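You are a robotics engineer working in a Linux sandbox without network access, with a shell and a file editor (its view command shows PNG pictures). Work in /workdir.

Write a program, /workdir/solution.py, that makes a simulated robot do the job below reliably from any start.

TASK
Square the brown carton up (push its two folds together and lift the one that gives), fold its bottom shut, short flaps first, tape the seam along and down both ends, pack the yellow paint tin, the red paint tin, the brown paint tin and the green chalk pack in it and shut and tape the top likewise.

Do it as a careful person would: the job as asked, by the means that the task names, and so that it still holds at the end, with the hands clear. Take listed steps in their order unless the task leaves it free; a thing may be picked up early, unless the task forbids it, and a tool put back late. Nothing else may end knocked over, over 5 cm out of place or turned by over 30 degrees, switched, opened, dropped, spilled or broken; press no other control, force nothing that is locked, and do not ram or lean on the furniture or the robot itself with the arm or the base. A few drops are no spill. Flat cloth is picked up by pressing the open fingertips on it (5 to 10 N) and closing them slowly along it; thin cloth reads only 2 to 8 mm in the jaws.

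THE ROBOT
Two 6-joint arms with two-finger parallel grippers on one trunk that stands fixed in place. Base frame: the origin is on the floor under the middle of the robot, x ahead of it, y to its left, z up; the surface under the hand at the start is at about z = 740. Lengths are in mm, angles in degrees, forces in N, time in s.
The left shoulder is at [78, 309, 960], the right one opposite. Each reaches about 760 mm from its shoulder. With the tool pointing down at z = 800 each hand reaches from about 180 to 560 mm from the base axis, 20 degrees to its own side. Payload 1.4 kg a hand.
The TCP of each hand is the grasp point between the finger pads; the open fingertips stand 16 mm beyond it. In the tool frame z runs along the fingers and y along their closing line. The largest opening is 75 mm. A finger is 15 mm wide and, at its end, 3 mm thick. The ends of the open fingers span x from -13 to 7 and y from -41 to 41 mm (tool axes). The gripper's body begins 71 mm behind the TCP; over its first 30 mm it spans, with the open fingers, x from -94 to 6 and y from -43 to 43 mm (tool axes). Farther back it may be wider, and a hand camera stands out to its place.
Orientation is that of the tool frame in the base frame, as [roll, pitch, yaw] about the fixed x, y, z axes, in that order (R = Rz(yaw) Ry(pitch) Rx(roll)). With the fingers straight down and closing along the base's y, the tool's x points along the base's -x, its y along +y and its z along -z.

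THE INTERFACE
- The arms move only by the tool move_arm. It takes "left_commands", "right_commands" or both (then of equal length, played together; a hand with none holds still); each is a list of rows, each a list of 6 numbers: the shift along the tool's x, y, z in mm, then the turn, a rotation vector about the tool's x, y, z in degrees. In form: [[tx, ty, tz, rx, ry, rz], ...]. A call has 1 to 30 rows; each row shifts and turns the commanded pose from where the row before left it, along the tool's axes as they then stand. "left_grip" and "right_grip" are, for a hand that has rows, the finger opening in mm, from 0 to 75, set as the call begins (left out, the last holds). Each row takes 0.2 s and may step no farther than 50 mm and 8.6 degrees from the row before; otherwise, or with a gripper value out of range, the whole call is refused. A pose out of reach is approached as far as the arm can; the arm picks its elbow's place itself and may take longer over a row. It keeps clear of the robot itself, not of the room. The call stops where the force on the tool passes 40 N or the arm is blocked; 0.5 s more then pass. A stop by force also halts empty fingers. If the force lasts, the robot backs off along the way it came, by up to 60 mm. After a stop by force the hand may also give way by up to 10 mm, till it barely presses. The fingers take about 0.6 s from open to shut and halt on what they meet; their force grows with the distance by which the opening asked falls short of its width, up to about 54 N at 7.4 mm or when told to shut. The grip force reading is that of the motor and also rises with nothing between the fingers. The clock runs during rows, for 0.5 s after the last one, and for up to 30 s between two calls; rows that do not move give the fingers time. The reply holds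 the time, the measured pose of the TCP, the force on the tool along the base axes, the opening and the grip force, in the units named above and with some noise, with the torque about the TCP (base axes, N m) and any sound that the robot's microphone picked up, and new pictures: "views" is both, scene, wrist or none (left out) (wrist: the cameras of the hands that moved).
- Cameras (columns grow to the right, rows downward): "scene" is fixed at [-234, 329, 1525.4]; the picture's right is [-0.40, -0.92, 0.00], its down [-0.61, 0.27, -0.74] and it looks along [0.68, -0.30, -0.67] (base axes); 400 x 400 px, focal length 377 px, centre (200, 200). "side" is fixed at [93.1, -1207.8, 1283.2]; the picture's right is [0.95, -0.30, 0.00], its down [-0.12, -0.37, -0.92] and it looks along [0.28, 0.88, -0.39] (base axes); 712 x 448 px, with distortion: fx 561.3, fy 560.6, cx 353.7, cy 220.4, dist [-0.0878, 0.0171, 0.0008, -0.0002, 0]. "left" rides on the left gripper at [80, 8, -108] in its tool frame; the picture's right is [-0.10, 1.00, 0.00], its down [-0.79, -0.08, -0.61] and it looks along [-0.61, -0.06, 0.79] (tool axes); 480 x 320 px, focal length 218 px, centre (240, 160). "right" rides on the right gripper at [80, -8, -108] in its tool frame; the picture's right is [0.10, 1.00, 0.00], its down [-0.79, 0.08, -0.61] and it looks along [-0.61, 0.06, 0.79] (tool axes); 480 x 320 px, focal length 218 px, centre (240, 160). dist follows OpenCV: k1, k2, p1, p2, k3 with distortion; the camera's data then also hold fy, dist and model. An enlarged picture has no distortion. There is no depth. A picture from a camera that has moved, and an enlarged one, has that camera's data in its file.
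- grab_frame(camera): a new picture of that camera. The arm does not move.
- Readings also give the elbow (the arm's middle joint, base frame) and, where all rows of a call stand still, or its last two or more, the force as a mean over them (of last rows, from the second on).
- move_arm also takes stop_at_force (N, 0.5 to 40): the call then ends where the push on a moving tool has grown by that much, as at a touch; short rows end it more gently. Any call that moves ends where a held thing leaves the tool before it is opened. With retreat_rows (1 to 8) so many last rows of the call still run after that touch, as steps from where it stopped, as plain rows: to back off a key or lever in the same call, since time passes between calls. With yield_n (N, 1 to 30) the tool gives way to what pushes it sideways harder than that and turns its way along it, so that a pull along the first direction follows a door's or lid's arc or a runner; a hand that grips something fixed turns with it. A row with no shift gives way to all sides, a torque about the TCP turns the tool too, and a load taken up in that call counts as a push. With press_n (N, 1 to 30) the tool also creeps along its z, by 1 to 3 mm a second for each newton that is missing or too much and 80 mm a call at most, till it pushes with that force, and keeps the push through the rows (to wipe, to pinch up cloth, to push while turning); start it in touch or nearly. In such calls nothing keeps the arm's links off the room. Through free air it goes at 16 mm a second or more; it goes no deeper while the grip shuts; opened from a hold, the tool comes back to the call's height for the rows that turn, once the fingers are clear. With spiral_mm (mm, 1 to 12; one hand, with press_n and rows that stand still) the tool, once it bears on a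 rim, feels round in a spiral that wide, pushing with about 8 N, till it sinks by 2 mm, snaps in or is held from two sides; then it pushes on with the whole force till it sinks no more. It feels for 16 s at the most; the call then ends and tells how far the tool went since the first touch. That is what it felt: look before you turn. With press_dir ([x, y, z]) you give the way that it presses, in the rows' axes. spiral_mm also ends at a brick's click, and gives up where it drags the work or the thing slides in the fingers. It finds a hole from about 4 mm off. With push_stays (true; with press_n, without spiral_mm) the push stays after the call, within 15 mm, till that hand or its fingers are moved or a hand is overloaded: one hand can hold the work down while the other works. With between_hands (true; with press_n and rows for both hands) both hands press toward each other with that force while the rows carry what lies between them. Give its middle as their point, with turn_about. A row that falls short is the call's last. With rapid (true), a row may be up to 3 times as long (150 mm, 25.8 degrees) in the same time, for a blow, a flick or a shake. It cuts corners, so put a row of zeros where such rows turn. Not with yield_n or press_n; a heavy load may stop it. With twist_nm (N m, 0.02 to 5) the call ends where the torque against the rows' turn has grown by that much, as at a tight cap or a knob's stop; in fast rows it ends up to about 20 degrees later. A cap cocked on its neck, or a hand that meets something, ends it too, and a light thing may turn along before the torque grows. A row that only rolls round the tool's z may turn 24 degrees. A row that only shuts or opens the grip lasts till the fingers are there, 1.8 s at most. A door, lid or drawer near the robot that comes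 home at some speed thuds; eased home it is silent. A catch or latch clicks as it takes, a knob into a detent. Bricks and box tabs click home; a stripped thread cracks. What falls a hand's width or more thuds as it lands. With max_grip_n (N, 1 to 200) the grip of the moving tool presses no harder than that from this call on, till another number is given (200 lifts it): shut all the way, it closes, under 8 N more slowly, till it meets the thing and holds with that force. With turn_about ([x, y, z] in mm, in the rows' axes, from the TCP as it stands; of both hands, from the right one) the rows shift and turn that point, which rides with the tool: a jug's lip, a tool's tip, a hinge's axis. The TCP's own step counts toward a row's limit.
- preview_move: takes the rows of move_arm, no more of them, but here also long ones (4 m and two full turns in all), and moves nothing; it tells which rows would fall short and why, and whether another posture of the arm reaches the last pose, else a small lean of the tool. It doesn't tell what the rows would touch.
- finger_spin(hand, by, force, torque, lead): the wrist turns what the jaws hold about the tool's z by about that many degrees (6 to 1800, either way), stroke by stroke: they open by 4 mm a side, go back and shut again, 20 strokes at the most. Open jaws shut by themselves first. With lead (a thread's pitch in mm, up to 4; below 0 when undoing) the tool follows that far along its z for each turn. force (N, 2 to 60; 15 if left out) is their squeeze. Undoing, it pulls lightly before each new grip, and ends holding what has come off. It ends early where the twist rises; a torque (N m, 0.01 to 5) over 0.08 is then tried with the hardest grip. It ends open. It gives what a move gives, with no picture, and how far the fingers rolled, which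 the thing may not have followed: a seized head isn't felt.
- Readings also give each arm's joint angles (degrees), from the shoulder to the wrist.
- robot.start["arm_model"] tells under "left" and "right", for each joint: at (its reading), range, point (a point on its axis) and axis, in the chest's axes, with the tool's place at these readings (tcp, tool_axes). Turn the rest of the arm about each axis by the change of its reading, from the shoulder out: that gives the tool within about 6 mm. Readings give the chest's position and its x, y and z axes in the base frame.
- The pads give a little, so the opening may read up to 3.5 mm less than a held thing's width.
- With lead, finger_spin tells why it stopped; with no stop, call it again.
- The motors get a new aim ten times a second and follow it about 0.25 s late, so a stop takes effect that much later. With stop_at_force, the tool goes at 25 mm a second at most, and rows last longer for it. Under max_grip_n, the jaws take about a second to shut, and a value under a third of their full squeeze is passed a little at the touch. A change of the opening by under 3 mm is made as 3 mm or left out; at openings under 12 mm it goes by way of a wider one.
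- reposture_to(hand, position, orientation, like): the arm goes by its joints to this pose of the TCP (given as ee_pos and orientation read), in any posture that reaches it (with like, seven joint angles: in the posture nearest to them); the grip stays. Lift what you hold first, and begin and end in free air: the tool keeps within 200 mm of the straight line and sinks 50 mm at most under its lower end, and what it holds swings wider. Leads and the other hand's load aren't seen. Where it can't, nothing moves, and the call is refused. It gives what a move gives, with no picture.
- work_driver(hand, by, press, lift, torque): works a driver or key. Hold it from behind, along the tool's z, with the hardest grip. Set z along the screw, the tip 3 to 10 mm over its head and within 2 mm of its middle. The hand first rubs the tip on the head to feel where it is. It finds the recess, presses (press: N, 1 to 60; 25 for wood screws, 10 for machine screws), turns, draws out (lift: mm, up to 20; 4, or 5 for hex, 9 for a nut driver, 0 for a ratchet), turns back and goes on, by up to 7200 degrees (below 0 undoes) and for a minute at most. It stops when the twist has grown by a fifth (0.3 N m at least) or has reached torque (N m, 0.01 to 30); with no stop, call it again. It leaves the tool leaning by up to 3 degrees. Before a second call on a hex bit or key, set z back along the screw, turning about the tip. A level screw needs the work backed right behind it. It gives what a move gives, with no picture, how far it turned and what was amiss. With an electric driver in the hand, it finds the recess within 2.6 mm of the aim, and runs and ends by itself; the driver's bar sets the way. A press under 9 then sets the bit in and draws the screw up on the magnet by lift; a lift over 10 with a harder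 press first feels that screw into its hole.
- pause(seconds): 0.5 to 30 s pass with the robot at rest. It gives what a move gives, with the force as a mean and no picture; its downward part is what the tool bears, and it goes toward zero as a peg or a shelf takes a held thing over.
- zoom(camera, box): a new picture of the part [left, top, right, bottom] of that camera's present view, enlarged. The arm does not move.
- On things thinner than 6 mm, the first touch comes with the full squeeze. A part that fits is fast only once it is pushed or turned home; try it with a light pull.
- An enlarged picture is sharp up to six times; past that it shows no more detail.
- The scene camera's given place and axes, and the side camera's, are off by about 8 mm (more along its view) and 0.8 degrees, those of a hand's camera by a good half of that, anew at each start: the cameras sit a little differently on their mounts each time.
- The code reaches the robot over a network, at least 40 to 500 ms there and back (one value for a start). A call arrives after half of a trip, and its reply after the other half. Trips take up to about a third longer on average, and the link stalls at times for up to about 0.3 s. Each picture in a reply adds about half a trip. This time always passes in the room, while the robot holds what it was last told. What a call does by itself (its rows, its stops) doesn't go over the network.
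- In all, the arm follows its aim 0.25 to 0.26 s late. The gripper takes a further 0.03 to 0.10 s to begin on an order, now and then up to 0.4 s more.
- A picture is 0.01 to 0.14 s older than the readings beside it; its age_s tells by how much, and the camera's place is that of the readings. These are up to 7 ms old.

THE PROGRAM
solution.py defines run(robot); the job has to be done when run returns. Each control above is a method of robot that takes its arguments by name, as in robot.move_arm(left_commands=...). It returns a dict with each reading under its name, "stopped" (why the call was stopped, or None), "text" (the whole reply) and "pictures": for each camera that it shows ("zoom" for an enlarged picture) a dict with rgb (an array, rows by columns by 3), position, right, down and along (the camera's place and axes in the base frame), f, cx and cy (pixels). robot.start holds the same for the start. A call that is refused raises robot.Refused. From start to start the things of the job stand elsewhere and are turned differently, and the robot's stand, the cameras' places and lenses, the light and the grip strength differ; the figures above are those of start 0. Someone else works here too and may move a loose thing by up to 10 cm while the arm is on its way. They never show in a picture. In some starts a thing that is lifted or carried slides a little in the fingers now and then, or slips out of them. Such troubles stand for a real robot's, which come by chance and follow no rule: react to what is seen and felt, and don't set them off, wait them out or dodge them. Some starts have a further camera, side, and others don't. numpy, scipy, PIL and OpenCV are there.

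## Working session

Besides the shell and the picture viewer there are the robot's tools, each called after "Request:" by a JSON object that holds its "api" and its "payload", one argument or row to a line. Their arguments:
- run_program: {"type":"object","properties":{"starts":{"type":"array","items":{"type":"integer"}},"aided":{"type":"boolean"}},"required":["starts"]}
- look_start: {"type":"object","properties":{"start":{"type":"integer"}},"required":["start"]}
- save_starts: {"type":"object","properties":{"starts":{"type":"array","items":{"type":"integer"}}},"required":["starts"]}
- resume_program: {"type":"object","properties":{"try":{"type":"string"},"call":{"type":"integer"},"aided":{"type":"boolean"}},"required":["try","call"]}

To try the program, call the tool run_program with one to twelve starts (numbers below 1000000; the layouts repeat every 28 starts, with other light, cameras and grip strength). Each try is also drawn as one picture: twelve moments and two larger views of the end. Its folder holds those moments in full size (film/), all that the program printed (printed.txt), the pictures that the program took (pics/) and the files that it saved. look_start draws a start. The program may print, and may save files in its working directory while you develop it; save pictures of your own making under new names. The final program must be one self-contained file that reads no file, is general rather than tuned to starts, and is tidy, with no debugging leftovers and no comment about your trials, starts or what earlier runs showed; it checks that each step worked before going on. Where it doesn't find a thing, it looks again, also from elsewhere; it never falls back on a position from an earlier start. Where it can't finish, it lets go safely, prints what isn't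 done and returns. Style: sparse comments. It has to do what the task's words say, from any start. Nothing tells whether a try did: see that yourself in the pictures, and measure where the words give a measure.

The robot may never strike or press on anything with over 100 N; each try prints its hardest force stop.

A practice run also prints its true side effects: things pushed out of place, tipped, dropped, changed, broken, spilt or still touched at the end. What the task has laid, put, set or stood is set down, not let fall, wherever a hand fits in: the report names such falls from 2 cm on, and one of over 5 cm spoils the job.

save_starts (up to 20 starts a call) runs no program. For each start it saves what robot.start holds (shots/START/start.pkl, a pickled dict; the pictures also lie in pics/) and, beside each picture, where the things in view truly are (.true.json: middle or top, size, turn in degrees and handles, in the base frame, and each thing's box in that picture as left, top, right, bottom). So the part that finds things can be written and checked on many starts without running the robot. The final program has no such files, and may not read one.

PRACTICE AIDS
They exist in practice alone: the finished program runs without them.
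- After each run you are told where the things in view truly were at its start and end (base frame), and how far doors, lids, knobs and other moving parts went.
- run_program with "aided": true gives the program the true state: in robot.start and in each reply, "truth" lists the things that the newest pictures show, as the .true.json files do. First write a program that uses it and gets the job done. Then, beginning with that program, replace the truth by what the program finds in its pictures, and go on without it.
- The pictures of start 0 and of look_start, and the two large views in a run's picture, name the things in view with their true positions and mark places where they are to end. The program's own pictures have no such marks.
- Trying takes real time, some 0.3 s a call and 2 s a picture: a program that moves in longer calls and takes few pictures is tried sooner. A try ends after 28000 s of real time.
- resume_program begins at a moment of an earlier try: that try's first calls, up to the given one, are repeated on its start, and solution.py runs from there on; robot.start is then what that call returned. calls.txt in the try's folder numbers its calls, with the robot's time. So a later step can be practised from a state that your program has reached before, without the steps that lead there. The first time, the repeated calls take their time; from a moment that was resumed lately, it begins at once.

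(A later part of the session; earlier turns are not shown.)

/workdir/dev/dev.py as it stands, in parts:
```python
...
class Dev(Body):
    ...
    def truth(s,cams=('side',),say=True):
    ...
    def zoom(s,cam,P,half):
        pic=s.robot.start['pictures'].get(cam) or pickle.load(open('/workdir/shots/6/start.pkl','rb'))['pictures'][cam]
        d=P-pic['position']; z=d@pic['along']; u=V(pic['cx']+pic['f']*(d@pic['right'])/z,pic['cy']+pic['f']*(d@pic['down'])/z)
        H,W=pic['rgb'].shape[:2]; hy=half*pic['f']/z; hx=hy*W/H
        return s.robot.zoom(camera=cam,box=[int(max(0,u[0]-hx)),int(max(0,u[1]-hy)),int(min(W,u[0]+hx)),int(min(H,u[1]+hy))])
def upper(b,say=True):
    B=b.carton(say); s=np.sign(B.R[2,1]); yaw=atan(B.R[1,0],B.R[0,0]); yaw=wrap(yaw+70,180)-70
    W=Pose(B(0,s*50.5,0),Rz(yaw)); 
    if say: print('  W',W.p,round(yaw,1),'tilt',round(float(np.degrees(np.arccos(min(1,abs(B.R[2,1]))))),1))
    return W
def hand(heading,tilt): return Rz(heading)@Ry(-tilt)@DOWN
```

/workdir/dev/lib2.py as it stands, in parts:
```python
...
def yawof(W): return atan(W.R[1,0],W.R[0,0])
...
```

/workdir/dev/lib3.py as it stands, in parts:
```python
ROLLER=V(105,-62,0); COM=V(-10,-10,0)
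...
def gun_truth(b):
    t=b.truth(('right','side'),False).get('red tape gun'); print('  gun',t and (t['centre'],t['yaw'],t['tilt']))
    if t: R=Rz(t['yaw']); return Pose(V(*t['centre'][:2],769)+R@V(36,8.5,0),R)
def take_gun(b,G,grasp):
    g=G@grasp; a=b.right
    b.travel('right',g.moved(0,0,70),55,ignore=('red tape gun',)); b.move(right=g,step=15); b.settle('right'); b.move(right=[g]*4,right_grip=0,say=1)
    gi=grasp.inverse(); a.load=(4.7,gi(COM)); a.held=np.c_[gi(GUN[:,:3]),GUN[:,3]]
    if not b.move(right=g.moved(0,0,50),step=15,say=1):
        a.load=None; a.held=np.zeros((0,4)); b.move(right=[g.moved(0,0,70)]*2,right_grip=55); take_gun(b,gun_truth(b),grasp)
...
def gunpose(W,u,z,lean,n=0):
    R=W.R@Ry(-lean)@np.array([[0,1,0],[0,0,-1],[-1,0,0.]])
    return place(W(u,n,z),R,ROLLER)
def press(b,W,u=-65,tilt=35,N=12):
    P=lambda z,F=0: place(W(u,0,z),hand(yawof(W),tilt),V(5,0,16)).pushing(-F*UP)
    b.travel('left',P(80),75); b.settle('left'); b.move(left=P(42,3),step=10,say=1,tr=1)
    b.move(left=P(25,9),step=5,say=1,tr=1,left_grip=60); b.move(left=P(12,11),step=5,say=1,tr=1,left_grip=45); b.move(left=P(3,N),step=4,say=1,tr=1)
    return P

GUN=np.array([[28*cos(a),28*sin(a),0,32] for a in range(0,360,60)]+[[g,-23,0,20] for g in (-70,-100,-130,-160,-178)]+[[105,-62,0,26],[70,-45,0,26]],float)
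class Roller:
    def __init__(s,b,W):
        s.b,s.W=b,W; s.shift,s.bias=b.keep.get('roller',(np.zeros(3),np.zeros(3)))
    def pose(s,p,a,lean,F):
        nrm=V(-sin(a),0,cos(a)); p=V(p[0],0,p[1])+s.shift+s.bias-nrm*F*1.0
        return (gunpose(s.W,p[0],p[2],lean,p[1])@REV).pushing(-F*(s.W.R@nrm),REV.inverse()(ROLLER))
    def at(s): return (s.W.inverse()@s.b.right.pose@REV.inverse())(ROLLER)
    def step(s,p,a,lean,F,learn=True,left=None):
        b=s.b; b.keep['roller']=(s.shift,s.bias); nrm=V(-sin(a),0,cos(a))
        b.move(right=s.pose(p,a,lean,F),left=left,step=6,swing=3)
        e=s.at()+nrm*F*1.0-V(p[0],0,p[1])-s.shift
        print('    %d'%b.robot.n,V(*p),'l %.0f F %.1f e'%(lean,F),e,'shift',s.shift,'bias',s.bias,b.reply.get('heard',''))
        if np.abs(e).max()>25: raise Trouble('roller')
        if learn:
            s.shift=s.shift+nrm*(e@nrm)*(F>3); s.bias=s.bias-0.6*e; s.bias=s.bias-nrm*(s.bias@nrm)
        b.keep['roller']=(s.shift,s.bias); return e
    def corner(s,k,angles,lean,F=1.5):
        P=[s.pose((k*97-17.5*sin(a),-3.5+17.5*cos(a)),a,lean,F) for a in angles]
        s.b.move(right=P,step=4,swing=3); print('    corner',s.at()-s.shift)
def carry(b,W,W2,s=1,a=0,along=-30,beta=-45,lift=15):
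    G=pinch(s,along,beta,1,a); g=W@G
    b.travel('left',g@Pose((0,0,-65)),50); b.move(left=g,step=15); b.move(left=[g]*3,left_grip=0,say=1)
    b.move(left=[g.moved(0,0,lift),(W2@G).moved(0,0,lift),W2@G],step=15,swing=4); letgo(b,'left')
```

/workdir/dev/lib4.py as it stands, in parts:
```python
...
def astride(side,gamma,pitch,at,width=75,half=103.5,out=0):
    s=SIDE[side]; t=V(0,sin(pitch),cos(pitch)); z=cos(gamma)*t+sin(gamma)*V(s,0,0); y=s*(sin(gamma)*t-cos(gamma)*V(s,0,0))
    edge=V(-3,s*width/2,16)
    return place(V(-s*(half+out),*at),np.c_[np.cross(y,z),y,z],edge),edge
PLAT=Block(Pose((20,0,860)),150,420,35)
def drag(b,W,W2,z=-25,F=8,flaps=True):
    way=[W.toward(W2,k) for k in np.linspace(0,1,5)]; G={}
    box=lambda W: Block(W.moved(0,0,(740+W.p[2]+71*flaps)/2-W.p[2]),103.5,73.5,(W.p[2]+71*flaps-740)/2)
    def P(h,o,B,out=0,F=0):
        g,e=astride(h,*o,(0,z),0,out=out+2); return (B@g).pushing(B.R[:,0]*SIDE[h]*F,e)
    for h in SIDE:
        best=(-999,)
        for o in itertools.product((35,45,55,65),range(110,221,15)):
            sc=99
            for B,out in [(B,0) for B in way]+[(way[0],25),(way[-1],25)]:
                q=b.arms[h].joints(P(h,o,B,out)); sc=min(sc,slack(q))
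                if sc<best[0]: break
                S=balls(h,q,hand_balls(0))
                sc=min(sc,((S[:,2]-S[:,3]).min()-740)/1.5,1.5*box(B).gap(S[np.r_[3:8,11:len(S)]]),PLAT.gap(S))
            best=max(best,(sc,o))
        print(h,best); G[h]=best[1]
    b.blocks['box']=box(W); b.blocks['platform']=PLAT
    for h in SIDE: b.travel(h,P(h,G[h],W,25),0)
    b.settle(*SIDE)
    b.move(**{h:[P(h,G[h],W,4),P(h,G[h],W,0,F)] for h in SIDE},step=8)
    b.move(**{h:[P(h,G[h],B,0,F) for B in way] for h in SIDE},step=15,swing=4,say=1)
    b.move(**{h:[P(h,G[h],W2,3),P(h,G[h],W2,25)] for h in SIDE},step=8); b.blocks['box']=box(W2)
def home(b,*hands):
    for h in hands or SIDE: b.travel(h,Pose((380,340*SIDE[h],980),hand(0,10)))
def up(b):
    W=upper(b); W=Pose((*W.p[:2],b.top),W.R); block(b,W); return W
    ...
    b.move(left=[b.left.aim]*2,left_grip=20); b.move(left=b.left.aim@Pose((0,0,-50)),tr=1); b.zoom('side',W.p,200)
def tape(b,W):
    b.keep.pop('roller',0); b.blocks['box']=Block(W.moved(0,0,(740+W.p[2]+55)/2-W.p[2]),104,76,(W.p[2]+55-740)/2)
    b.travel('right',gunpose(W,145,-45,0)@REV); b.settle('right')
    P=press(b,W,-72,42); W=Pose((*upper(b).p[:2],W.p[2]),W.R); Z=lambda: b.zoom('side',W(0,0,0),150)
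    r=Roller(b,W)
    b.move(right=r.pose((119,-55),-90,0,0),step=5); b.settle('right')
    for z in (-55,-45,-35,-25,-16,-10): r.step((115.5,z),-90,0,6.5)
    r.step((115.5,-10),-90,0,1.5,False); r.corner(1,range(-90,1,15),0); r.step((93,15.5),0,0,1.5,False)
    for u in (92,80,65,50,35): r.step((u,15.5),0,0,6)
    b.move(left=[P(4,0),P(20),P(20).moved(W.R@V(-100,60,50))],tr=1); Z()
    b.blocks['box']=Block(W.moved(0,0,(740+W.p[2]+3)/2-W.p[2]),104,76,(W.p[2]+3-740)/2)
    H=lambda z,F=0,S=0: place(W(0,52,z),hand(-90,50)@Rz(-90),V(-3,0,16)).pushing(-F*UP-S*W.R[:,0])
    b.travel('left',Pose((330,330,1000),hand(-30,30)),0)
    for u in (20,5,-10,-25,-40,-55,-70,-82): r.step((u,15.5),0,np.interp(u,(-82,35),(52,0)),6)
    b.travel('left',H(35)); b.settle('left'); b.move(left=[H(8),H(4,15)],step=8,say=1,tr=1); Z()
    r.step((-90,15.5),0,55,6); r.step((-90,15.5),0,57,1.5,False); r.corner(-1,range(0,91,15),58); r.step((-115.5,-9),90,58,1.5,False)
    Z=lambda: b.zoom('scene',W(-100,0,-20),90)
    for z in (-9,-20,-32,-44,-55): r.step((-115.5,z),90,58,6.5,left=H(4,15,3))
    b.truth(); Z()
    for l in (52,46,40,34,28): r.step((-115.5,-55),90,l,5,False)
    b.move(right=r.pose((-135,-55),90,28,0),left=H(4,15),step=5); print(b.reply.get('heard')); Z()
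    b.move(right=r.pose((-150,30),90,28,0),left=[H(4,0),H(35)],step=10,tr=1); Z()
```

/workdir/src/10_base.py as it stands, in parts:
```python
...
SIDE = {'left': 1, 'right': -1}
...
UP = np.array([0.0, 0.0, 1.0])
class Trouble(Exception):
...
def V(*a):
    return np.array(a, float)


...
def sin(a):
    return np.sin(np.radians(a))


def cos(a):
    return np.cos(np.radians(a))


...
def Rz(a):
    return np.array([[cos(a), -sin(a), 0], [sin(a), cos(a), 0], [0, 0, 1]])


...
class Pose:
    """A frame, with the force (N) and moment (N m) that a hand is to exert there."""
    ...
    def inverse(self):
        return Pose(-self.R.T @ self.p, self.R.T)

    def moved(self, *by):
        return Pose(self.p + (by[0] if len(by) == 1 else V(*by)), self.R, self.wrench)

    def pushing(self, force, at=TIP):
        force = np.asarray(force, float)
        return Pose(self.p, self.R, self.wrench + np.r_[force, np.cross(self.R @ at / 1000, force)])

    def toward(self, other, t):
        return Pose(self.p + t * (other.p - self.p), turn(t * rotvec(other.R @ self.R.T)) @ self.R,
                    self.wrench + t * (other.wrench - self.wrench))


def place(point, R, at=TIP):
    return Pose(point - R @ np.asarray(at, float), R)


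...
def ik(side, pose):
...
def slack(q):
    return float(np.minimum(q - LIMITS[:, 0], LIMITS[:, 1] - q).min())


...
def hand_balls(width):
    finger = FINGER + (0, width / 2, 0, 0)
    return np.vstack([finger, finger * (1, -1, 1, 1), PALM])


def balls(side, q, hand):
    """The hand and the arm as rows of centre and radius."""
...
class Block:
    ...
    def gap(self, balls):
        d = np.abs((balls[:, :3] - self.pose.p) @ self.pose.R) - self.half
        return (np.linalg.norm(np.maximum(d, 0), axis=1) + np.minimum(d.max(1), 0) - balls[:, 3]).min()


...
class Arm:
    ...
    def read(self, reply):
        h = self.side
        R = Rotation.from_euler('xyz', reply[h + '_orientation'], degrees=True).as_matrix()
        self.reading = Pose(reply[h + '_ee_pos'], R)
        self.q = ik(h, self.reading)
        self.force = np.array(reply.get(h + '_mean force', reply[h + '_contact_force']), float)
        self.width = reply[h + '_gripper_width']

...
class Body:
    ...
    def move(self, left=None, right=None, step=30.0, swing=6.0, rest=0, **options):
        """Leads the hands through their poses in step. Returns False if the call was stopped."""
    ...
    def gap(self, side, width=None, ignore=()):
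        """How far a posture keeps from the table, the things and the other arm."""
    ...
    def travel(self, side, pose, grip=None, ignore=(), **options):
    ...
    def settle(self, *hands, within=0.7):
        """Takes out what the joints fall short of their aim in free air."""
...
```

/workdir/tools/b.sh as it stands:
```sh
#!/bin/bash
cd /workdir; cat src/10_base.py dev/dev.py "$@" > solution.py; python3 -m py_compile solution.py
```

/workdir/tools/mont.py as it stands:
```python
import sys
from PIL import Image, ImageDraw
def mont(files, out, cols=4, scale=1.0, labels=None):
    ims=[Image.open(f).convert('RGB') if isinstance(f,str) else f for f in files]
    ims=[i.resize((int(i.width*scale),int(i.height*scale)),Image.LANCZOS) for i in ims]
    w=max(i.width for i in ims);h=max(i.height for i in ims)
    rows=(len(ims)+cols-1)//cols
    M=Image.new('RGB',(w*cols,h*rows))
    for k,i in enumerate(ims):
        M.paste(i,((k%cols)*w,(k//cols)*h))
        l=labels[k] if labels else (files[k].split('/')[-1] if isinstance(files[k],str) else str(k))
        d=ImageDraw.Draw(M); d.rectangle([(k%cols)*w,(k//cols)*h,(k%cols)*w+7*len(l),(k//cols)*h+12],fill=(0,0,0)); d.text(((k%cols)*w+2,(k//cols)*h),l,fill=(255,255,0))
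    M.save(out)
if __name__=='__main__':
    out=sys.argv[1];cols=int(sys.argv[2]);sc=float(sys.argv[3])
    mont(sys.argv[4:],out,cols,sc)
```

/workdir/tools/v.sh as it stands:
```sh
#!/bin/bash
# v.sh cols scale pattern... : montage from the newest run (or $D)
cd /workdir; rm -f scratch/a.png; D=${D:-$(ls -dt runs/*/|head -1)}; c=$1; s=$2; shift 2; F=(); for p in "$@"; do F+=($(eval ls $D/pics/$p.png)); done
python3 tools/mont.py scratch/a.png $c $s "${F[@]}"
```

View /workdir/runs/082_start6/film.png

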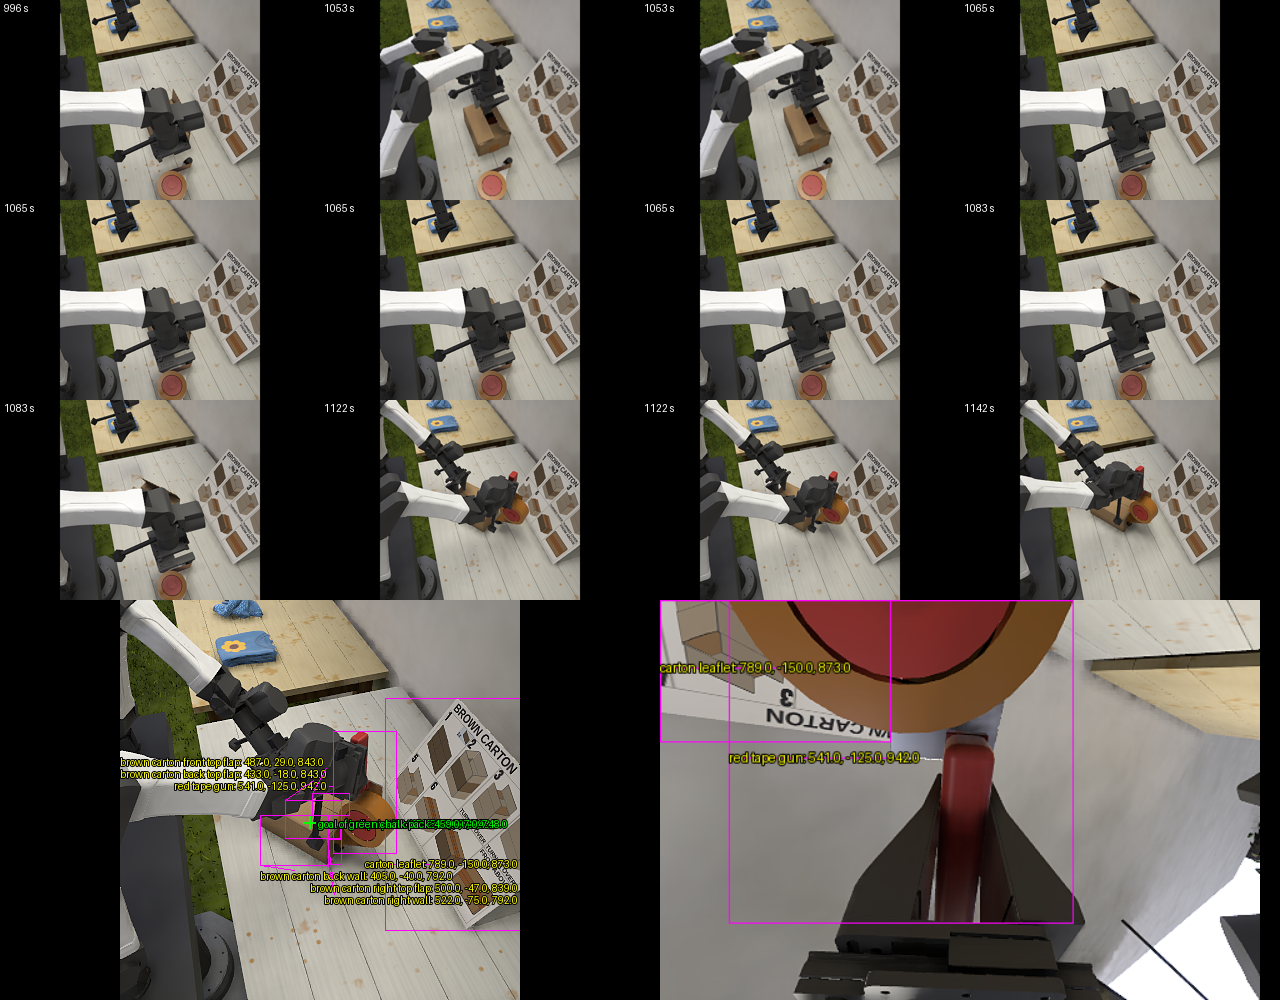

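```bash
cd /workdir; cut -c1-130 runs/060_start6/printed.txt | sed -n 5,45p; ls runs/082_start6/pics | tail -5
```

```text
  453 l p [358.6 -42.3 943.1] err [-5.7  6.7 -8.6] rot [2.  1.6 0.1] F [-3.2  4.5  7.2] w 59.8
  T 454 brown[396, -154, 861]y-27t90 fb=73 kb=67 lb=89 rb=98 th=88
  455 l p [359.4 -41.5 932.1] err [-4.8  7.6 -6.7] rot [2.  1.6 0.2] F [-1.2 -0.2 12. ] w 44.5
  T 456 brown[396, -154, 861]y-27t90 fb=86 kb=83 lb=90 rb=98 th=88
  457 l p [359.1 -41.6 927.2] err [-5.1  7.5 -2.6] rot [1.6 1.3 0.2] F [-0.2 -0.1 15.3] w 44.3
  T 458 brown[396, -154, 861]y-27t90 fb=90 kb=89 lb=90 rb=98 th=88
  T 460 brown[396, -154, 861]y-27t90 fb=90 kb=89 lb=90 rb=98 th=88
  W [431.  -91.  911.5] -26.8 tilt 0.0
    467 [115.5 -55. ] l 0 F 6.5 e [-1.3  1.1  1.1] shift [0. 0. 0.] bias [0. 0. 0.] 
    468 [115.5 -45. ] l 0 F 6.5 e [ 0.1  0.1 -4. ] shift [-1.3  0.  -0. ] bias [ 0.  -0.7 -0.6] rip
    469 [115.5 -35. ] l 0 F 6.5 e [-0.1  0.3 -4. ] shift [-1.2  0.  -0. ] bias [-0.  -0.8  1.7] 
    470 [115.5 -25. ] l 0 F 6.5 e [-0.1  0.6 -0.4] shift [-1.3  0.  -0. ] bias [-0.  -1.   4.1] rip
    471 [115.5 -16. ] l 0 F 6.5 e [0.  0.4 0.9] shift [-1.4  0.  -0. ] bias [-0.  -1.3  4.4] rip
    472 [115.5 -10. ] l 0 F 6.5 e [0.3 0.2 0.4] shift [-1.4  0.  -0. ] bias [-0.  -1.6  3.8] 
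    473 [115.5 -10. ] l 0 F 1.5 e [ 0.6 -1.2  4.9] shift [-1.1  0.  -0. ] bias [-0.  -1.7  3.6] 
    corner [105.8  -1.4  11.6]
    475 [93.  15.5] l 0 F 1.5 e [ 7.8 -1.1  0.1] shift [-1.1  0.  -0. ] bias [-0.  -1.7  3.6] 
    476 [92.  15.5] l 0 F 6.0 e [ 7.4 -0.5  1.8] shift [-1.1  0.  -0. ] bias [-0.  -1.7  3.6] rip
    477 [80.  15.5] l 0 F 6.0 e [15.9  0.2 -0.1] shift [-1.1  0.   1.8] bias [-4.5 -1.4  0. ] 
    478 [65.  15.5] l 0 F 6.0 e [-2.4  0.7  0.4] shift [-1.1  0.   1.6] bias [-14.   -1.5   0. ] rip
    479 [50.  15.5] l 0 F 6.0 e [-0.4 -0.1  0.1] shift [-1.1  0.   2. ] bias [-12.6  -2.    0. ] 
    480 [35.  15.5] l 0 F 6.0 e [ 0.8 -0.9  0.1] shift [-1.1  0.   2.1] bias [-12.3  -1.9   0. ] rip
  T 482 brown[396, -155, 861]y-27t90 fb=90 kb=90 lb=91 rb=98 th=88
   485 heard: rip, rip
    485 [20.  15.5] l 7 F 6.0 e [-7.  -1.4 -0.4] shift [-1.1  0.   2.2] bias [-12.8  -1.4   0. ] rip, rip
    486 [ 5.  15.5] l 13 F 6.0 e [-5.7 -1.8 -0.5] shift [-1.1  0.   1.8] bias [-8.6 -0.6  0. ] 
    487 [-10.   15.5] l 20 F 6.0 e [-2.4 -1.3 -0.3] shift [-1.1  0.   1.3] bias [-5.2  0.5  0. ] rip
    488 [-25.   15.5] l 27 F 6.0 e [-0.7 -1.1 -0.7] shift [-1.1  0.   1. ] bias [-3.7  1.3  0. ] rip
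    489 [-40.   15.5] l 33 F 6.0 e [-1.7 -1.3 -0.9] shift [-1.1  0.   0.3] bias [-3.3  1.9  0. ] rip
    490 [-55.   15.5] l 40 F 6.0 e [-1.4 -0.8 -0.7] shift [-1.1  0.  -0.6] bias [-2.3  2.7  0. ] rip
    491 [-70.   15.5] l 47 F 6.0 e [ 2.5 -1.2 -1.3] shift [-1.1  0.  -1.3] bias [-1.5  3.1  0. ] 
    492 [-82.   15.5] l 52 F 6.0 e [-1.1  0.4 -0.6] shift [-1.1  0.  -2.6] bias [-3.   3.8  0. ] rip
  LIMIT 493 left [ -0.  35.  56.  37.  70.  59. -43.]
  494 l p [473.1 -50.9 926.9] err [-6.9  2.5 -0. ] rot [ 1.1  0.6 -0.3] F [-0.5  0.8 14.9] w 0.0
  T 495 brown[395, -156, 861]y-27t90 fb=90 kb=90 lb=90 rb=98 th=88
    497 [-90.   15.5] l 55 F 6.0 e [-1.3 -0.2 -0.5] shift [-1.1  0.  -3.2] bias [-2.4  3.6  0. ] rip
    498 [-90.   15.5] l 57 F 1.5 e [-3.5  2.5 -2.2] shift [-1.1  0.  -3.8] bias [-1.6  3.7  0. ] 
    corner [-110.     1.9    3.4]
    500 [-115.5   -9. ] l 58 F 1.5 e [1.  4.2 8.8] shift [-1.1  0.  -3.8] bias [-1.6  3.7  0. ] 
    501 [-115.5   -9. ] l 58 F 6.5 e [ 37.6 -23.   20. ] shift [-1.1  0.  -3.8] bias [-1.6  3.7  0. ] 
Traceback (most recent call last):
1153_side.png
1154_side.json
1154_side.png
1155_scene.json
1155_scene.png
```

```bash
cd /workdir; sed -n 1064,1069p runs/082_start6/calls.txt | cut -c1-400; cat > dev/i4.py <<'E'
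def run(robot):
    b=Dev(robot,('082_start6',1065)); b.top=844.5
    W=Pose((460.1,5.9,844.5),Rz(-52.4)); r=Roller(b,W); Z=lambda: b.zoom('side',W(104,0,-50),70)
    Z(); print(r.at())
    r.step((115.5,-55),-90,0,2,False); print(b.reply['text']); Z()
    r.step((115.5,-55),-90,0,4,False); Z()
    r.step((115.5,-55),-90,0,6.5); Z()
    for z in (-45,-35,-25,-16,-10): r.step((115.5,z),-90,0,6.5); Z()
E
tools/b.sh dev/lib2.py dev/lib3.py dev/lib4.py dev/i4.py
```

```text
1064 1126.8 s move_arm
1065 1127.7 s move_arm
1066 1128.9 s move_arm
1067 1129.9 s move_arm
1068 1131.0 s move_arm
1069 1132.0 s move_arm
```

Request:
{"api": "resume_program", "payload": {
  "try": "082_start6",
  "call": 1065,
  "aided": true
}}

```text
start 6: the program ran to its end; ended at 1137 s after 17 calls; force stops 0; side effects: carton back is still touched; carton left top is still touched; carton back top is still touched; tape gun is still touched; picture: runs/083_start6/film.png
truly, at the start (base frame, mm): brown carton middle [420.0, -60.0, 742.0], turned -90.0 degrees; yellow paint tin middle [457.0, 199.0, 759.0], turned 2.0 degrees; brown carton inside top [375.0, -60.0, 813.0], turned -90.0 degrees; red paint tin middle [604.0, 130.0, 759.0], turned -175.0 degrees; brown paint tin middle [474.0, 302.0, 759.0], turned -159.0 degrees; green chalk pack middle [342.0, 296.0, 753.0], turned -70.0 degrees; brown carton left bottom flap middle [338.0, -30.0, 748.0], turned to 0.0 degrees (shut 90.0, open 0.0); brown carton front bottom flap middle [334.0, -60.0, 742.0], turned to 0.0 degrees (shut 90.0, open 0.0); brown carton left wall middle [420.0, -30.0, 748.0], turned to 2.0 degrees (shut 90.0, open 0.0); brown carton back bottom flap middle [334.0, -200.0, 751.0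], turned to 0.0 degrees (shut 90.0, open 0.0); brown carton right bottom flap middle [338.0, -230.0, 744.0], turned to -0.0 degrees (shut 90.0, open 0.0); brown carton back wall middle [420.0, -200.0, 751.0], turned to 178.0 degrees (shut 90.0, open 0.0); brown carton left top flap middle [502.0, -30.0, 748.0], turned to 0.0 degrees (shut 90.0, open 0.0); brown carton front top flap middle [506.0, -60.0, 742.0], turned to 0.0 degrees (shut 90.0, open 0.0); brown carton right wall middle [420.0, -230.0, 744.0], turned to 2.0 degrees (shut 90.0, open 0.0); brown carton back top flap middle [506.0, -200.0, 751.0], turned to 0.0 degrees (shut 90.0, open 0.0)
truly, at the end (base frame, mm): brown carton middle [532.0, 67.0, 793.0], turned -55.0 degrees; brown carton inside top [473.0, 26.0, 748.0], turned -55.0 degrees; red paint tin middle [499.0, 66.0, 765.0], turned 50.0 degrees; brown carton left top flap middle [437.0, 80.0, 835.0], turned to 97.1 degrees (shut 90.0, open 0.0); red tape gun middle [560.0, -115.0, 977.0], turned 30.0 degrees; brown carton left wall middle [416.0, 108.0, 792.0], turned to 88.0 degrees (shut 90.0, open 0.0); brown carton back top flap middle [435.0, -6.0, 870.0], turned to 39.9 degrees (shut 90.0, open 0.0); brown carton back wall middle [416.0, -18.0, 792.0], turned to 92.0 degrees (shut 90.0, open 0.0); brown carton front top flap middle [512.0, 54.0, 871.0], turned to 40.0 degrees (shut 90.0, open 0.0); brown carton back bottom flap middle [446.0, 2.0, 742.0], turned to 89.9 degrees (shut 90.0, open 0.0); brown carton right top flap middle [511.0, -31.0, 841.0], turned to 87.8 degrees (shut 90.0, open 0.0); brown carton front bottom flap middle [502.0, 47.0, 742.0], turned to 89.9 degrees (shut 90.0, open 0.0); brown carton right bottom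 flap middle [511.0, -30.0, 746.0], turned to 89.7 degrees (shut 90.0, open 0.0); brown carton right wall middle [532.0, -59.0, 793.0], turned to 88.0 degrees (shut 90.0, open 0.0); carton leaflet middle [789.0, -150.0, 873.0], turned -90.0 degrees
truly, parts that move: brown carton left bottom flap turns from 90 (shut) to 0 (open) degrees: 0 at the start, 0 to 0 on the way, 0 at the end; brown carton front bottom flap turns from 90 (shut) to 0 (open) degrees: 0 at the start, 0 to 89.9 on the way, 89.9 at the end; brown carton left wall turns from 90 (shut) to 0 (open) degrees: 2 at the start, 2 to 88.1 on the way, 88 at the end; brown carton back bottom flap turns from 90 (shut) to 0 (open) degrees: 0 at the start, 0 to 89.9 on the way, 89.9 at the end; brown carton right bottom flap turns from 90 (shut) to 0 (open) degrees: -0 at the start, -0 to 89.7 on the way, 89.7 at the end; brown carton back wall turns from 90 (shut) to 0 (open) degrees: 178 at the start, 91.9 to 178 on the way, 92 at the end; brown carton left top flap turns from 90 (shut) to 0 (open) degrees: 0 at the start, 0 to 98.3 on the way, 97.1 at the end; brown carton front top flap turns from 90 (shut) to 0 (open) degrees: 0 at the start, 0 to 52.6 on the way, 40 at the end
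[120.3  -1.6 -55.8]
    1067 [115.5 -55. ] l 0 F 2.0 e [-1.4 -2.1 -2.3] shift [0. 0. 0.] bias [0. 0. 0.] 
time_s: 1128.8
left_ee_pos: [385.9, 67.6, 852.6]
left_orientation: [-171.1, 34.9, 133.5]
left_contact_force: [-4.3, 2.5, 17.0]
left_moment: [-0.15, 0.03, -0.06]
left_gripper_width: 45.7
left_finger_force: 2.1
left_joint angles: [29.6, 17.5, 0.0, 118.9, 12.2, 71.8, -14.6]
left_elbow: [146.0, 251.0, 1212.1]
right_ee_pos: [544.9, -110.7, 987.9]
right_orientation: [-170.1, 76.1, -132.8]
right_contact_force: [9.9, -0.4, -5.0]
right_moment: [-0.22, -0.05, 0.0]
right_gripper_width: 21.8
right_finger_force: 58.8
right_joint angles: [15.4, 14.7, 0.0, 119.2, -29.2, 69.1, -7.8]
right_elbow: [144.0, -277.0, 1214.9]
right joints allow a turn about the tool's z of: [120.0, -110.0]
chest position: [-0.2, 0.1, 960.1]
chest axes: [[1.0, 0.0, 0.0002], [0.0, 1.0, 0.0], [-0.0002, 0.0, 1.0]]
    1069 [115.5 -55. ] l 0 F 4.0 e [-1.6 -3.5 -2.2] shift [0. 0. 0.] bias [0. 0. 0.] 
    1071 [115.5 -55. ] l 0 F 6.5 e [-2.7 -3.6 -1.4] shift [0. 0. 0.] bias [0. 0. 0.] 
    1073 [115.5 -45. ] l 0 F 6.5 e [-2.1 -4.2 -6. ] shift [-2.7  0.  -0. ] bias [0.  2.2 0.8] 
    1075 [115.5 -35. ] l 0 F 6.5 e [-4.8 -0.7 -1.7] shift [-4.7  0.  -0. ] bias [-0.   4.7  4.4] 
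    1077 [115.5 -25. ] l 0 F 6.5 e [-0.8 -0.  -0.7] shift [-9.6  0.  -0. ] bias [-0.   5.1  5.5] 
    1079 [115.5 -16. ] l 0 F 6.5 e [0.1 0.7 2. ] shift [-10.4   0.   -0. ] bias [-0.   5.2  5.9] 
    1081 [115.5 -10. ] l 0 F 6.5 e [ 0.2  0.5 -1.1] shift [-10.3   0.   -0. ] bias [-0.   4.7  4.7]
```

```bash
cd /workdir; tools/v.sh 3 0.6 '*zoom'
```

```text
(no output)
```

View /workdir/scratch/a.png

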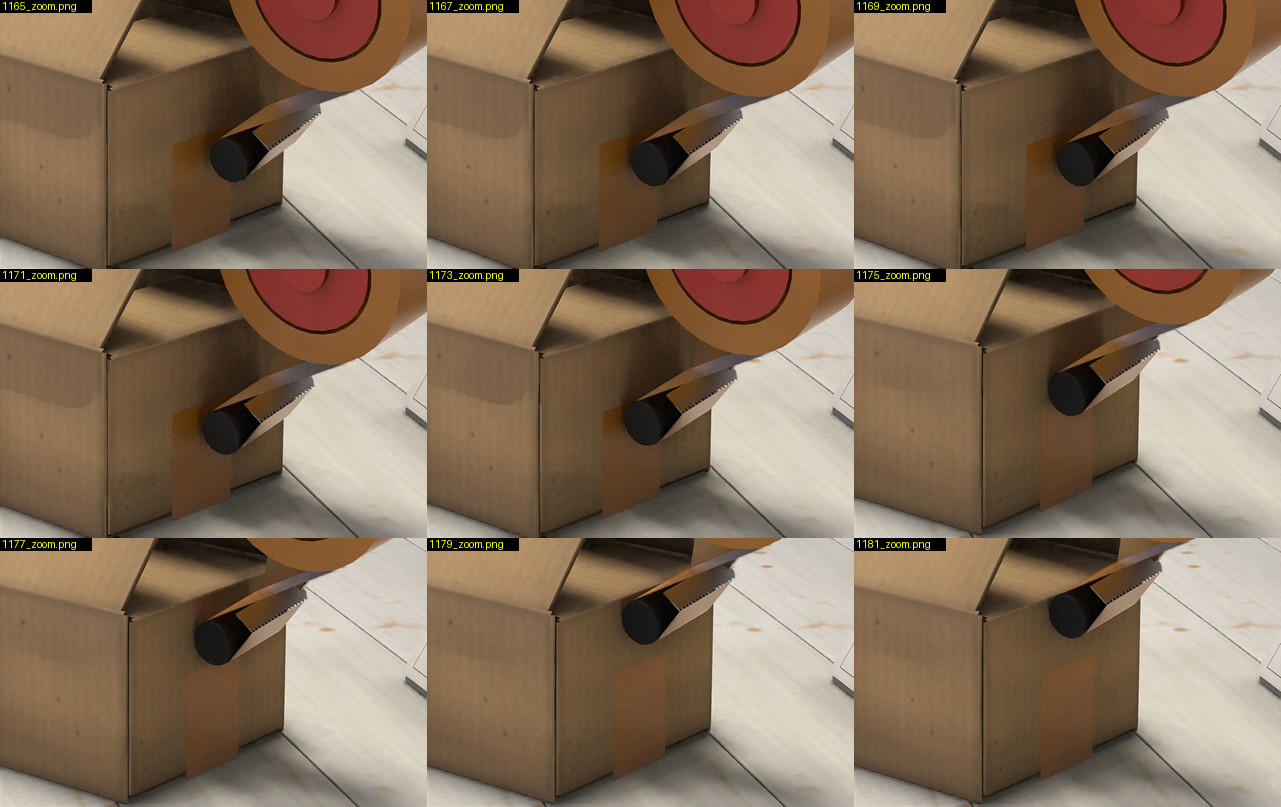

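```bash
cd /workdir; cat > scratch/k10.py <<'E'
exec(open('src/10_base.py').read()); exec(open('dev/dev.py').read()); exec(open('dev/lib2.py').read()); exec(open('dev/lib3.py').read()); exec(open('dev/lib4.py').read())
def score(W,W2,turnby,off,z,fl=55):
    way=[W.toward(W2,k) for k in np.linspace(0,1,4)]; half=73.5 if turnby else 103.5; A=Pose((0,0,0),Rz(turnby)); out=[]
    box=lambda W: Block(W.moved(0,0,(740+W.p[2]+fl)/2-W.p[2]),103.5,73.5,(W.p[2]+fl-740)/2)
    for h in SIDE:
        best=(-999,)
        for o in itertools.product((35,45,55),range(105,256,15)):
            sc=99
            for B,ou in [(B,0) for B in way]+[(way[0],20),(way[-1],20)]:
                q=ik(h,B@A@astride(h,*o,(off,z),0,half,ou+2)[0]); sc=min(sc,slack(q))
                if sc<best[0]: break
                S=balls(h,q,hand_balls(0))
                sc=min(sc,((S[:,2]-S[:,3]).min()-740)/1.5,1.5*box(B).gap(S[np.r_[3:8,11:len(S)]]),PLAT.gap(S))
            best=max(best,(round(float(sc)),o))
        out.append(best)
    return out
for top,z in ((844.5,-25),(911.5,-65)):
  P=lambda x,y,yaw: Pose((x,y,top),Rz(yaw))
  for a,b_ in (((475,-122,-87),(460,-60,-28)),((475,-122,-87),(440,-70,-55)),((440,-70,-55),(460,-60,-28)),((475,-122,-87),(420,-90,-45)),((420,-90,-45),(460,-60,-28))):
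    for tb in (0,-90):
        for off in (-45,0,45): 
            r=score(P(*a),P(*b_),tb,off,z)
            if min(r)[0]>0: print(top,a,b_,tb,off,r)
E
python3 scratch/k10.py
```

```text
844.5 (475, -122, -87) (440, -70, -55) 0 -45 [(26, (55, 195)), (26, (45, 165))]
844.5 (475, -122, -87) (440, -70, -55) 0 0 [(32, (55, 195)), (26, (45, 165))]
844.5 (475, -122, -87) (440, -70, -55) 0 45 [(30, (55, 180)), (18, (45, 120))]
844.5 (440, -70, -55) (460, -60, -28) -90 -45 [(18, (45, 120)), (19, (45, 210))]
844.5 (440, -70, -55) (460, -60, -28) -90 0 [(14, (35, 135)), (25, (45, 210))]
844.5 (440, -70, -55) (460, -60, -28) -90 45 [(14, (35, 120)), (26, (45, 225))]
844.5 (475, -122, -87) (420, -90, -45) 0 -45 [(18, (45, 195)), (16, (35, 120))]
844.5 (475, -122, -87) (420, -90, -45) 0 0 [(21, (55, 195)), (14, (55, 180))]
844.5 (475, -122, -87) (420, -90, -45) 0 45 [(26, (55, 165)), (14, (55, 150))]
844.5 (420, -90, -45) (460, -60, -28) -90 -45 [(26, (45, 150)), (26, (45, 225))]
844.5 (420, -90, -45) (460, -60, -28) -90 0 [(26, (45, 135)), (26, (55, 225))]
844.5 (420, -90, -45) (460, -60, -28) -90 45 [(18, (45, 120)), (29, (55, 195))]
911.5 (475, -122, -87) (440, -70, -55) 0 -45 [(26, (55, 195)), (26, (45, 165))]
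911.5 (475, -122, -87) (440, -70, -55) 0 0 [(32, (55, 195)), (26, (45, 150))]
911.5 (475, -122, -87) (440, -70, -55) 0 45 [(31, (55, 165)), (19, (55, 135))]
911.5 (440, -70, -55) (460, -60, -28) -90 -45 [(18, (45, 120)), (19, (45, 210))]
911.5 (440, -70, -55) (460, -60, -28) -90 0 [(14, (35, 120)), (26, (45, 210))]
911.5 (440, -70, -55) (460, -60, -28) -90 45 [(14, (35, 120)), (26, (45, 225))]
911.5 (475, -122, -87) (420, -90, -45) 0 -45 [(23, (45, 180)), (16, (35, 120))]
911.5 (475, -122, -87) (420, -90, -45) 0 0 [(26, (45, 180)), (14, (45, 120))]
911.5 (475, -122, -87) (420, -90, -45) 0 45 [(26, (55, 150)), (14, (35, 150))]
911.5 (420, -90, -45) (460, -60, -28) -90 -45 [(26, (45, 135)), (26, (45, 225))]
911.5 (420, -90, -45) (460, -60, -28) -90 0 [(25, (45, 135)), (26, (55, 225))]
911.5 (420, -90, -45) (460, -60, -28) -90 45 [(25, (45, 120)), (30, (55, 195))]
```

```bash
cd /workdir; python3 - <<'E'
s=open('dev/lib4.py').read()
s=s.replace("def drag(b,W,W2,z=-25,F=8,flaps=True):","def drag(b,W,W2,z=-25,F=8,flaps=True,turnby=0):\n    A=Pose((0,0,0),Rz(turnby)); half=73.5 if turnby else 103.5")
s=s.replace("g,e=astride(h,*o,(0,z),0,out=out+2); return (B@g).pushing(B.R[:,0]*SIDE[h]*F,e)","g,e=astride(h,*o,(0,z),0,half,out+2); return (B@A@g).pushing((B@A).R[:,0]*SIDE[h]*F,e)")
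s=s.replace("range(110,221,15)","range(120,241,15)").replace("PLAT.gap(S))\n            best","PLAT.gap(S),b.blocks['red tape gun'].gap(S))\n            best")
i=s.index("def tape(b,W):")
s=s[:i]+'''class Roller:
    def __init__(s,b,W):
        s.b,s.W=b,W; s.shift,s.bias=b.keep.get('roller',(np.zeros(3),np.zeros(3)))
    def pose(s,p,a,lean,F,D=0):
        nrm=V(-sin(a),0,cos(a)); t=V(-cos(a),0,-sin(a)); p=V(p[0],0,p[1])+s.shift+s.bias-nrm*F*1.0
        return (gunpose(s.W,p[0],p[2],lean,p[1])@REV).pushing(s.W.R@(D*t-F*nrm),REV.inverse()(ROLLER))
    def at(s): return (s.W.inverse()@s.b.right.pose@REV.inverse())(ROLLER)
    def step(s,p,a,lean,F,D=3.5,learn=True,left=None):
        b=s.b; b.keep['roller']=(s.shift,s.bias); nrm=V(-sin(a),0,cos(a))
        b.move(right=s.pose(p,a,lean,F,D),left=left,step=6,swing=3)
        e=s.at()+nrm*F*1.0-V(p[0],0,p[1])-s.shift
        print('    %d'%b.robot.n,V(*p),'l %.0f F %.1f e'%(lean,F),e,'shift',s.shift,'bias',s.bias,b.reply.get('heard',''))
        if np.abs(e).max()>25: raise Trouble('roller')
        if learn:
            s.shift=s.shift+nrm*(e@nrm)*(F>3); s.bias=s.bias-0.5*e; s.bias=s.bias-nrm*(s.bias@nrm)
        b.keep['roller']=(s.shift,s.bias); return e
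    def corner(s,k,angles,lean,F=1.5,left=None):
        for a in angles: s.step((k*97-18.5*sin(a),-3.5+18.5*cos(a)),a,lean,F,3.5,False,left)
def tape(b,W):
    b.keep.pop('roller',0); b.blocks['box']=Block(W.moved(0,0,(740+W.p[2]+55)/2-W.p[2]),104,76,(W.p[2]+55-740)/2)
    b.travel('right',gunpose(W,145,-45,0)@REV); b.settle('right')
    P=press(b,W,-72,42); W=Pose((*upper(b).p[:2],W.p[2]),W.R); Z=lambda: b.zoom('side',W(0,0,0),150); print(W.p,yawof(W))
    r=Roller(b,W)
    b.move(right=r.pose((119,-48),-90,0,0),step=5); b.settle('right')
    r.step((115.5,-48),-90,0,6.5,0)
    for z in (-39,-30,-21,-12): r.step((115.5,z),-90,0,6.5)
    b.zoom('side',W(104,0,-30),80)
    r.step((115.5,-8),-90,0,1.5,3.5,False); r.corner(1,range(-70,1,23),0); r.step((90,15.5),0,0,1.5,3.5,False)
    for u in (88,76,63,50,35): r.step((u,15.5),0,0,6)
    b.move(left=[P(4,0),P(20),P(20).moved(W.R@V(-100,60,50))],tr=1); Z()
    b.blocks['box']=Block(W.moved(0,0,(740+W.p[2]+3)/2-W.p[2]),104,76,(W.p[2]+3-740)/2)
    H=lambda z,F=0,S=0: place(W(0,52,z),hand(-90,50)@Rz(-90),V(-3,0,16)).pushing(-F*UP-S*W.R[:,0])
    b.travel('left',Pose((330,330,1000),hand(-30,30)),0)
    for u in (20,5,-10,-25,-40,-55,-70,-82): r.step((u,15.5),0,np.interp(u,(-82,35),(52,0)),6)
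    b.travel('left',H(35)); b.settle('left'); b.move(left=[H(8),H(4,15)],step=8,say=1,tr=1); Z()
    r.step((-90,15.5),0,55,6); r.step((-93,15.5),0,57,1.5,3.5,False); r.corner(-1,range(22,91,22),58); r.step((-115.5,-12),90,58,1.5,3.5,False)
    Z=lambda: b.zoom('scene',W(-100,0,-20),90)
    for z in (-13,-22,-31,-40,-48): r.step((-115.5,z),90,58,6.5,left=H(4,15,3))
    b.truth(); Z()
    for l in (52,46,40,34,28): r.step((-115.5,-48),90,l,5,0,False)
    b.move(right=r.pose((-135,-48),90,28,0),left=H(4,15),step=5); print(b.reply.get('heard')); Z()
    b.move(right=r.pose((-150,30),90,28,0),left=[H(4,0),H(35)],step=10,tr=1); Z()
'''
open('dev/lib4.py','w').write(s)
E
cat > dev/i3.py <<'E'
def run(robot):
    b=Dev(robot,('081_start6',1019)); b.top=844.5
    drag(b,up(b),Pose((430,-85,844.5),Rz(-48))); drag(b,up(b),Pose((460,-60,844.5),Rz(-28)),turnby=-90); home(b,'left'); W=up(b)
    take_gun(b,gun_truth(b),REV)
    tape(b,W)
E
tools/b.sh dev/lib2.py dev/lib3.py dev/lib4.py dev/i3.py
```

```text
(no output)
```

Request:
{"api": "resume_program", "payload": {
  "try": "081_start6",
  "call": 1019,
  "aided": true
}}

```text
start 6: the program crashed; ended at 1162 s after 77 calls; force stops 0; side effects: carton back top is still touched; carton front top is still touched; tape gun is still touched; picture: runs/084_start6/film.png
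truly, at the start (base frame, mm): brown carton middle [420.0, -60.0, 742.0], turned -90.0 degrees; yellow paint tin middle [457.0, 199.0, 759.0], turned 2.0 degrees; brown carton inside top [375.0, -60.0, 813.0], turned -90.0 degrees; red paint tin middle [604.0, 130.0, 759.0], turned -175.0 degrees; brown paint tin middle [474.0, 302.0, 759.0], turned -159.0 degrees; green chalk pack middle [342.0, 296.0, 753.0], turned -70.0 degrees; brown carton left bottom flap middle [338.0, -30.0, 748.0], turned to 0.0 degrees (shut 90.0, open 0.0); brown carton front bottom flap middle [334.0, -60.0, 742.0], turned to 0.0 degrees (shut 90.0, open 0.0); brown carton left wall middle [420.0, -30.0, 748.0], turned to 2.0 degrees (shut 90.0, open 0.0); brown carton back bottom flap middle [334.0, -200.0, 751.0], turned to 0.0 degrees (shut 90.0, open 0.0); brown carton right bottom flap middle [338.0, -230.0, 744.0], turned to -0.0 degrees (shut 90.0, open 0.0); brown carton back wall middle [420.0, -200.0, 751.0], turned to 178.0 degrees (shut 90.0, open 0.0); brown carton left top flap middle [502.0, -30.0, 748.0], turned to 0.0 degrees (shut 90.0, open 0.0); brown carton front top flap middle [506.0, -60.0, 742.0], turned to 0.0 degrees (shut 90.0, open 0.0); brown carton right wall middle [420.0, -230.0, 744.0], turned to 2.0 degrees (shut 90.0, open 0.0); brown carton back top flap middle [506.0, -200.0, 751.0], turned to 0.0 degrees (shut 90.0, open 0.0)
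truly, at the end (base frame, mm): brown carton middle [490.0, 1.0, 792.0], turned -29.0 degrees; brown carton inside top [455.0, -61.0, 748.0], turned -29.0 degrees; brown carton left top flap middle [400.0, -29.0, 839.0], turned to 90.0 degrees (shut 90.0, open 0.0); brown carton left wall middle [368.0, -13.0, 792.0], turned to 88.0 degrees (shut 90.0, open 0.0); red tape gun middle [576.0, -136.0, 995.0], turned 118.0 degrees; brown carton front top flap middle [473.0, -30.0, 843.0], turned to 89.4 degrees (shut 90.0, open 0.0); brown carton back top flap middle [441.0, -95.0, 843.0], turned to 90.3 degrees (shut 90.0, open 0.0); brown carton back wall middle [424.0, -126.0, 792.0], turned to 92.0 degrees (shut 90.0, open 0.0); brown carton right top flap middle [514.0, -96.0, 839.0], turned to 90.0 degrees (shut 90.0, open 0.0); brown carton back bottom flap middle [441.0, -95.0, 742.0], turned to 90.0 degrees (shut 90.0, open 0.0); brown carton right wall middle [546.0, -112.0, 792.0], turned to 88.0 degrees (shut 90.0, open 0.0); carton leaflet middle [789.0, -150.0, 873.0], turned -90.0 degrees
truly, parts that move: brown carton left bottom flap turns from 90 (shut) to 0 (open) degrees: 0 at the start, 0 to 0 on the way, 0 at the end; brown carton front bottom flap turns from 90 (shut) to 0 (open) degrees: 0 at the start, 0 to 0 on the way, 0 at the end; brown carton left wall turns from 90 (shut) to 0 (open) degrees: 2 at the start, 2 to 88.1 on the way, 88 at the end; brown carton back bottom flap turns from 90 (shut) to 0 (open) degrees: 0 at the start, 0 to 90 on the way, 90 at the end; brown carton right bottom flap turns from 90 (shut) to 0 (open) degrees: -0 at the start, -0 to -0 on the way, -0 at the end; brown carton back wall turns from 90 (shut) to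 0 (open) degrees: 178 at the start, 91.9 to 178 on the way, 92 at the end; brown carton left top flap turns from 90 (shut) to 0 (open) degrees: 0 at the start, 0 to 90 on the way, 90 at the end; brown carton front top flap turns from 90 (shut) to 0 (open) degrees: 0 at the start, 0 to 89.4 on the way, 89.4 at the end
ot [ 1.4  1.4 -0.1] F [-2.2  1.8  2.8] w 75.1
  T 1073 brown[490, 1, 792]y-29t90 ft=46 kt=42 lt=88 rt=88 th=88
  1074 l p [380.  -14.8 876.5] err [-8.5  7.9 -8.2] rot [ 2.   2.2 -0.3] F [-0.1  0.  10.2] w 59.9
  T 1075 brown[490, 1, 793]y-29t90 ft=67 kb=90 kt=67 lt=89 rt=89 th=88
  1076 l p [379.9 -15.  863.7] err [-8.6  7.7 -8. ] rot [ 2.   2.1 -0.3] F [-0.9  0.6 10.9] w 44.5
  T 1077 brown[490, 1, 793]y-29t90 ft=84 kb=90 kt=84 lt=89 rt=89 th=88
  1078 l p [379.9 -14.5 858.1] err [-8.6  8.1 -4.7] rot [ 1.7  1.8 -0.3] F [-0.7 -0.9 15.3] w 44.5
  T 1079 brown[490, 1, 793]y-29t90 ft=89 kb=90 kt=90 lt=90 rt=90 th=88
  T 1081 brown[490, 1, 793]y-29t90 ft=89 kb=90 kt=90 lt=90 rt=90 th=88
  W [456.6 -63.2 843. ] -29.3 tilt 0.5
[456.6 -63.2 844.5] -29.327179490456814
    1088 [115.5 -48. ] l 0 F 6.5 e [-1.8  1.8  2.8] shift [0. 0. 0.] bias [0. 0. 0.] rip
    1089 [115.5 -39. ] l 0 F 6.5 e [ 0.3  8.2 11.8] shift [-1.8  0.  -0. ] bias [ 0.  -0.9 -1.4] rip
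    1090 [115.5 -30. ] l 0 F 6.5 e [ 0.8  7.9 10.8] shift [-1.5  0.  -0. ] bias [ 0.  -5.  -7.3] rip
    1091 [115.5 -21. ] l 0 F 6.5 e [0.3 2.4 5. ] shift [-0.7  0.  -0. ] bias [  0.   -9.  -12.7] 
    1092 [115.5 -12. ] l 0 F 6.5 e [ 0.1 -0.   1.2] shift [-0.4  0.  -0. ] bias [  0.  -10.2 -15.2] 
    1094 [115.5  -8. ] l 0 F 1.5 e [ 1.7 -2.1  3.7] shift [-0.3  0.  -0. ] bias [  0.  -10.2 -15.8] 
    1095 [114.4   2.8] l 0 F 1.5 e [-5.1 -0.9  1.5] shift [-0.3  0.  -0. ] bias [  0.  -10.2 -15.8] 
    1096 [110.5   9.1] l 0 F 1.5 e [-29.9  -3.4   2.3] shift [-0.3  0.  -0. ] bias [  0.  -10.2 -15.8] 
Traceback (most recent call last):
  File "solution.py", line 712, in run
    tape(b,W)
    ~~~~^^^^^
  File "solution.py", line 693, in tape
    r.step((115.5,-8),-90,0,1.5,3.5,False); r.corner(1,range(-70,1,23),0); r.step((90,15.5),0,0,1.5,3.5,False)
                                            ~~~~~~~~^^^^^^^^^^^^^^^^^^^^^
  File "solution.py", line 683, in corner
    for a in angles: s.step((k*97-18.5*sin(a),-3.5+18.5*cos(a)),a,lean,F,3.5,False,left)
                     ~~~~~~^^^^^^^^^^^^^^^^^^^^^^^^^^^^^^^^^^^^^^^^^^^^^^^^^^^^^^^^^^^^^
  File "solution.py", line 678, in step
    if np.abs(e).max()>25: raise Trouble('roller')
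                           ^^^^^^^^^^^^^^^^^^^^^^^
<run_path>.Trouble: roller
```

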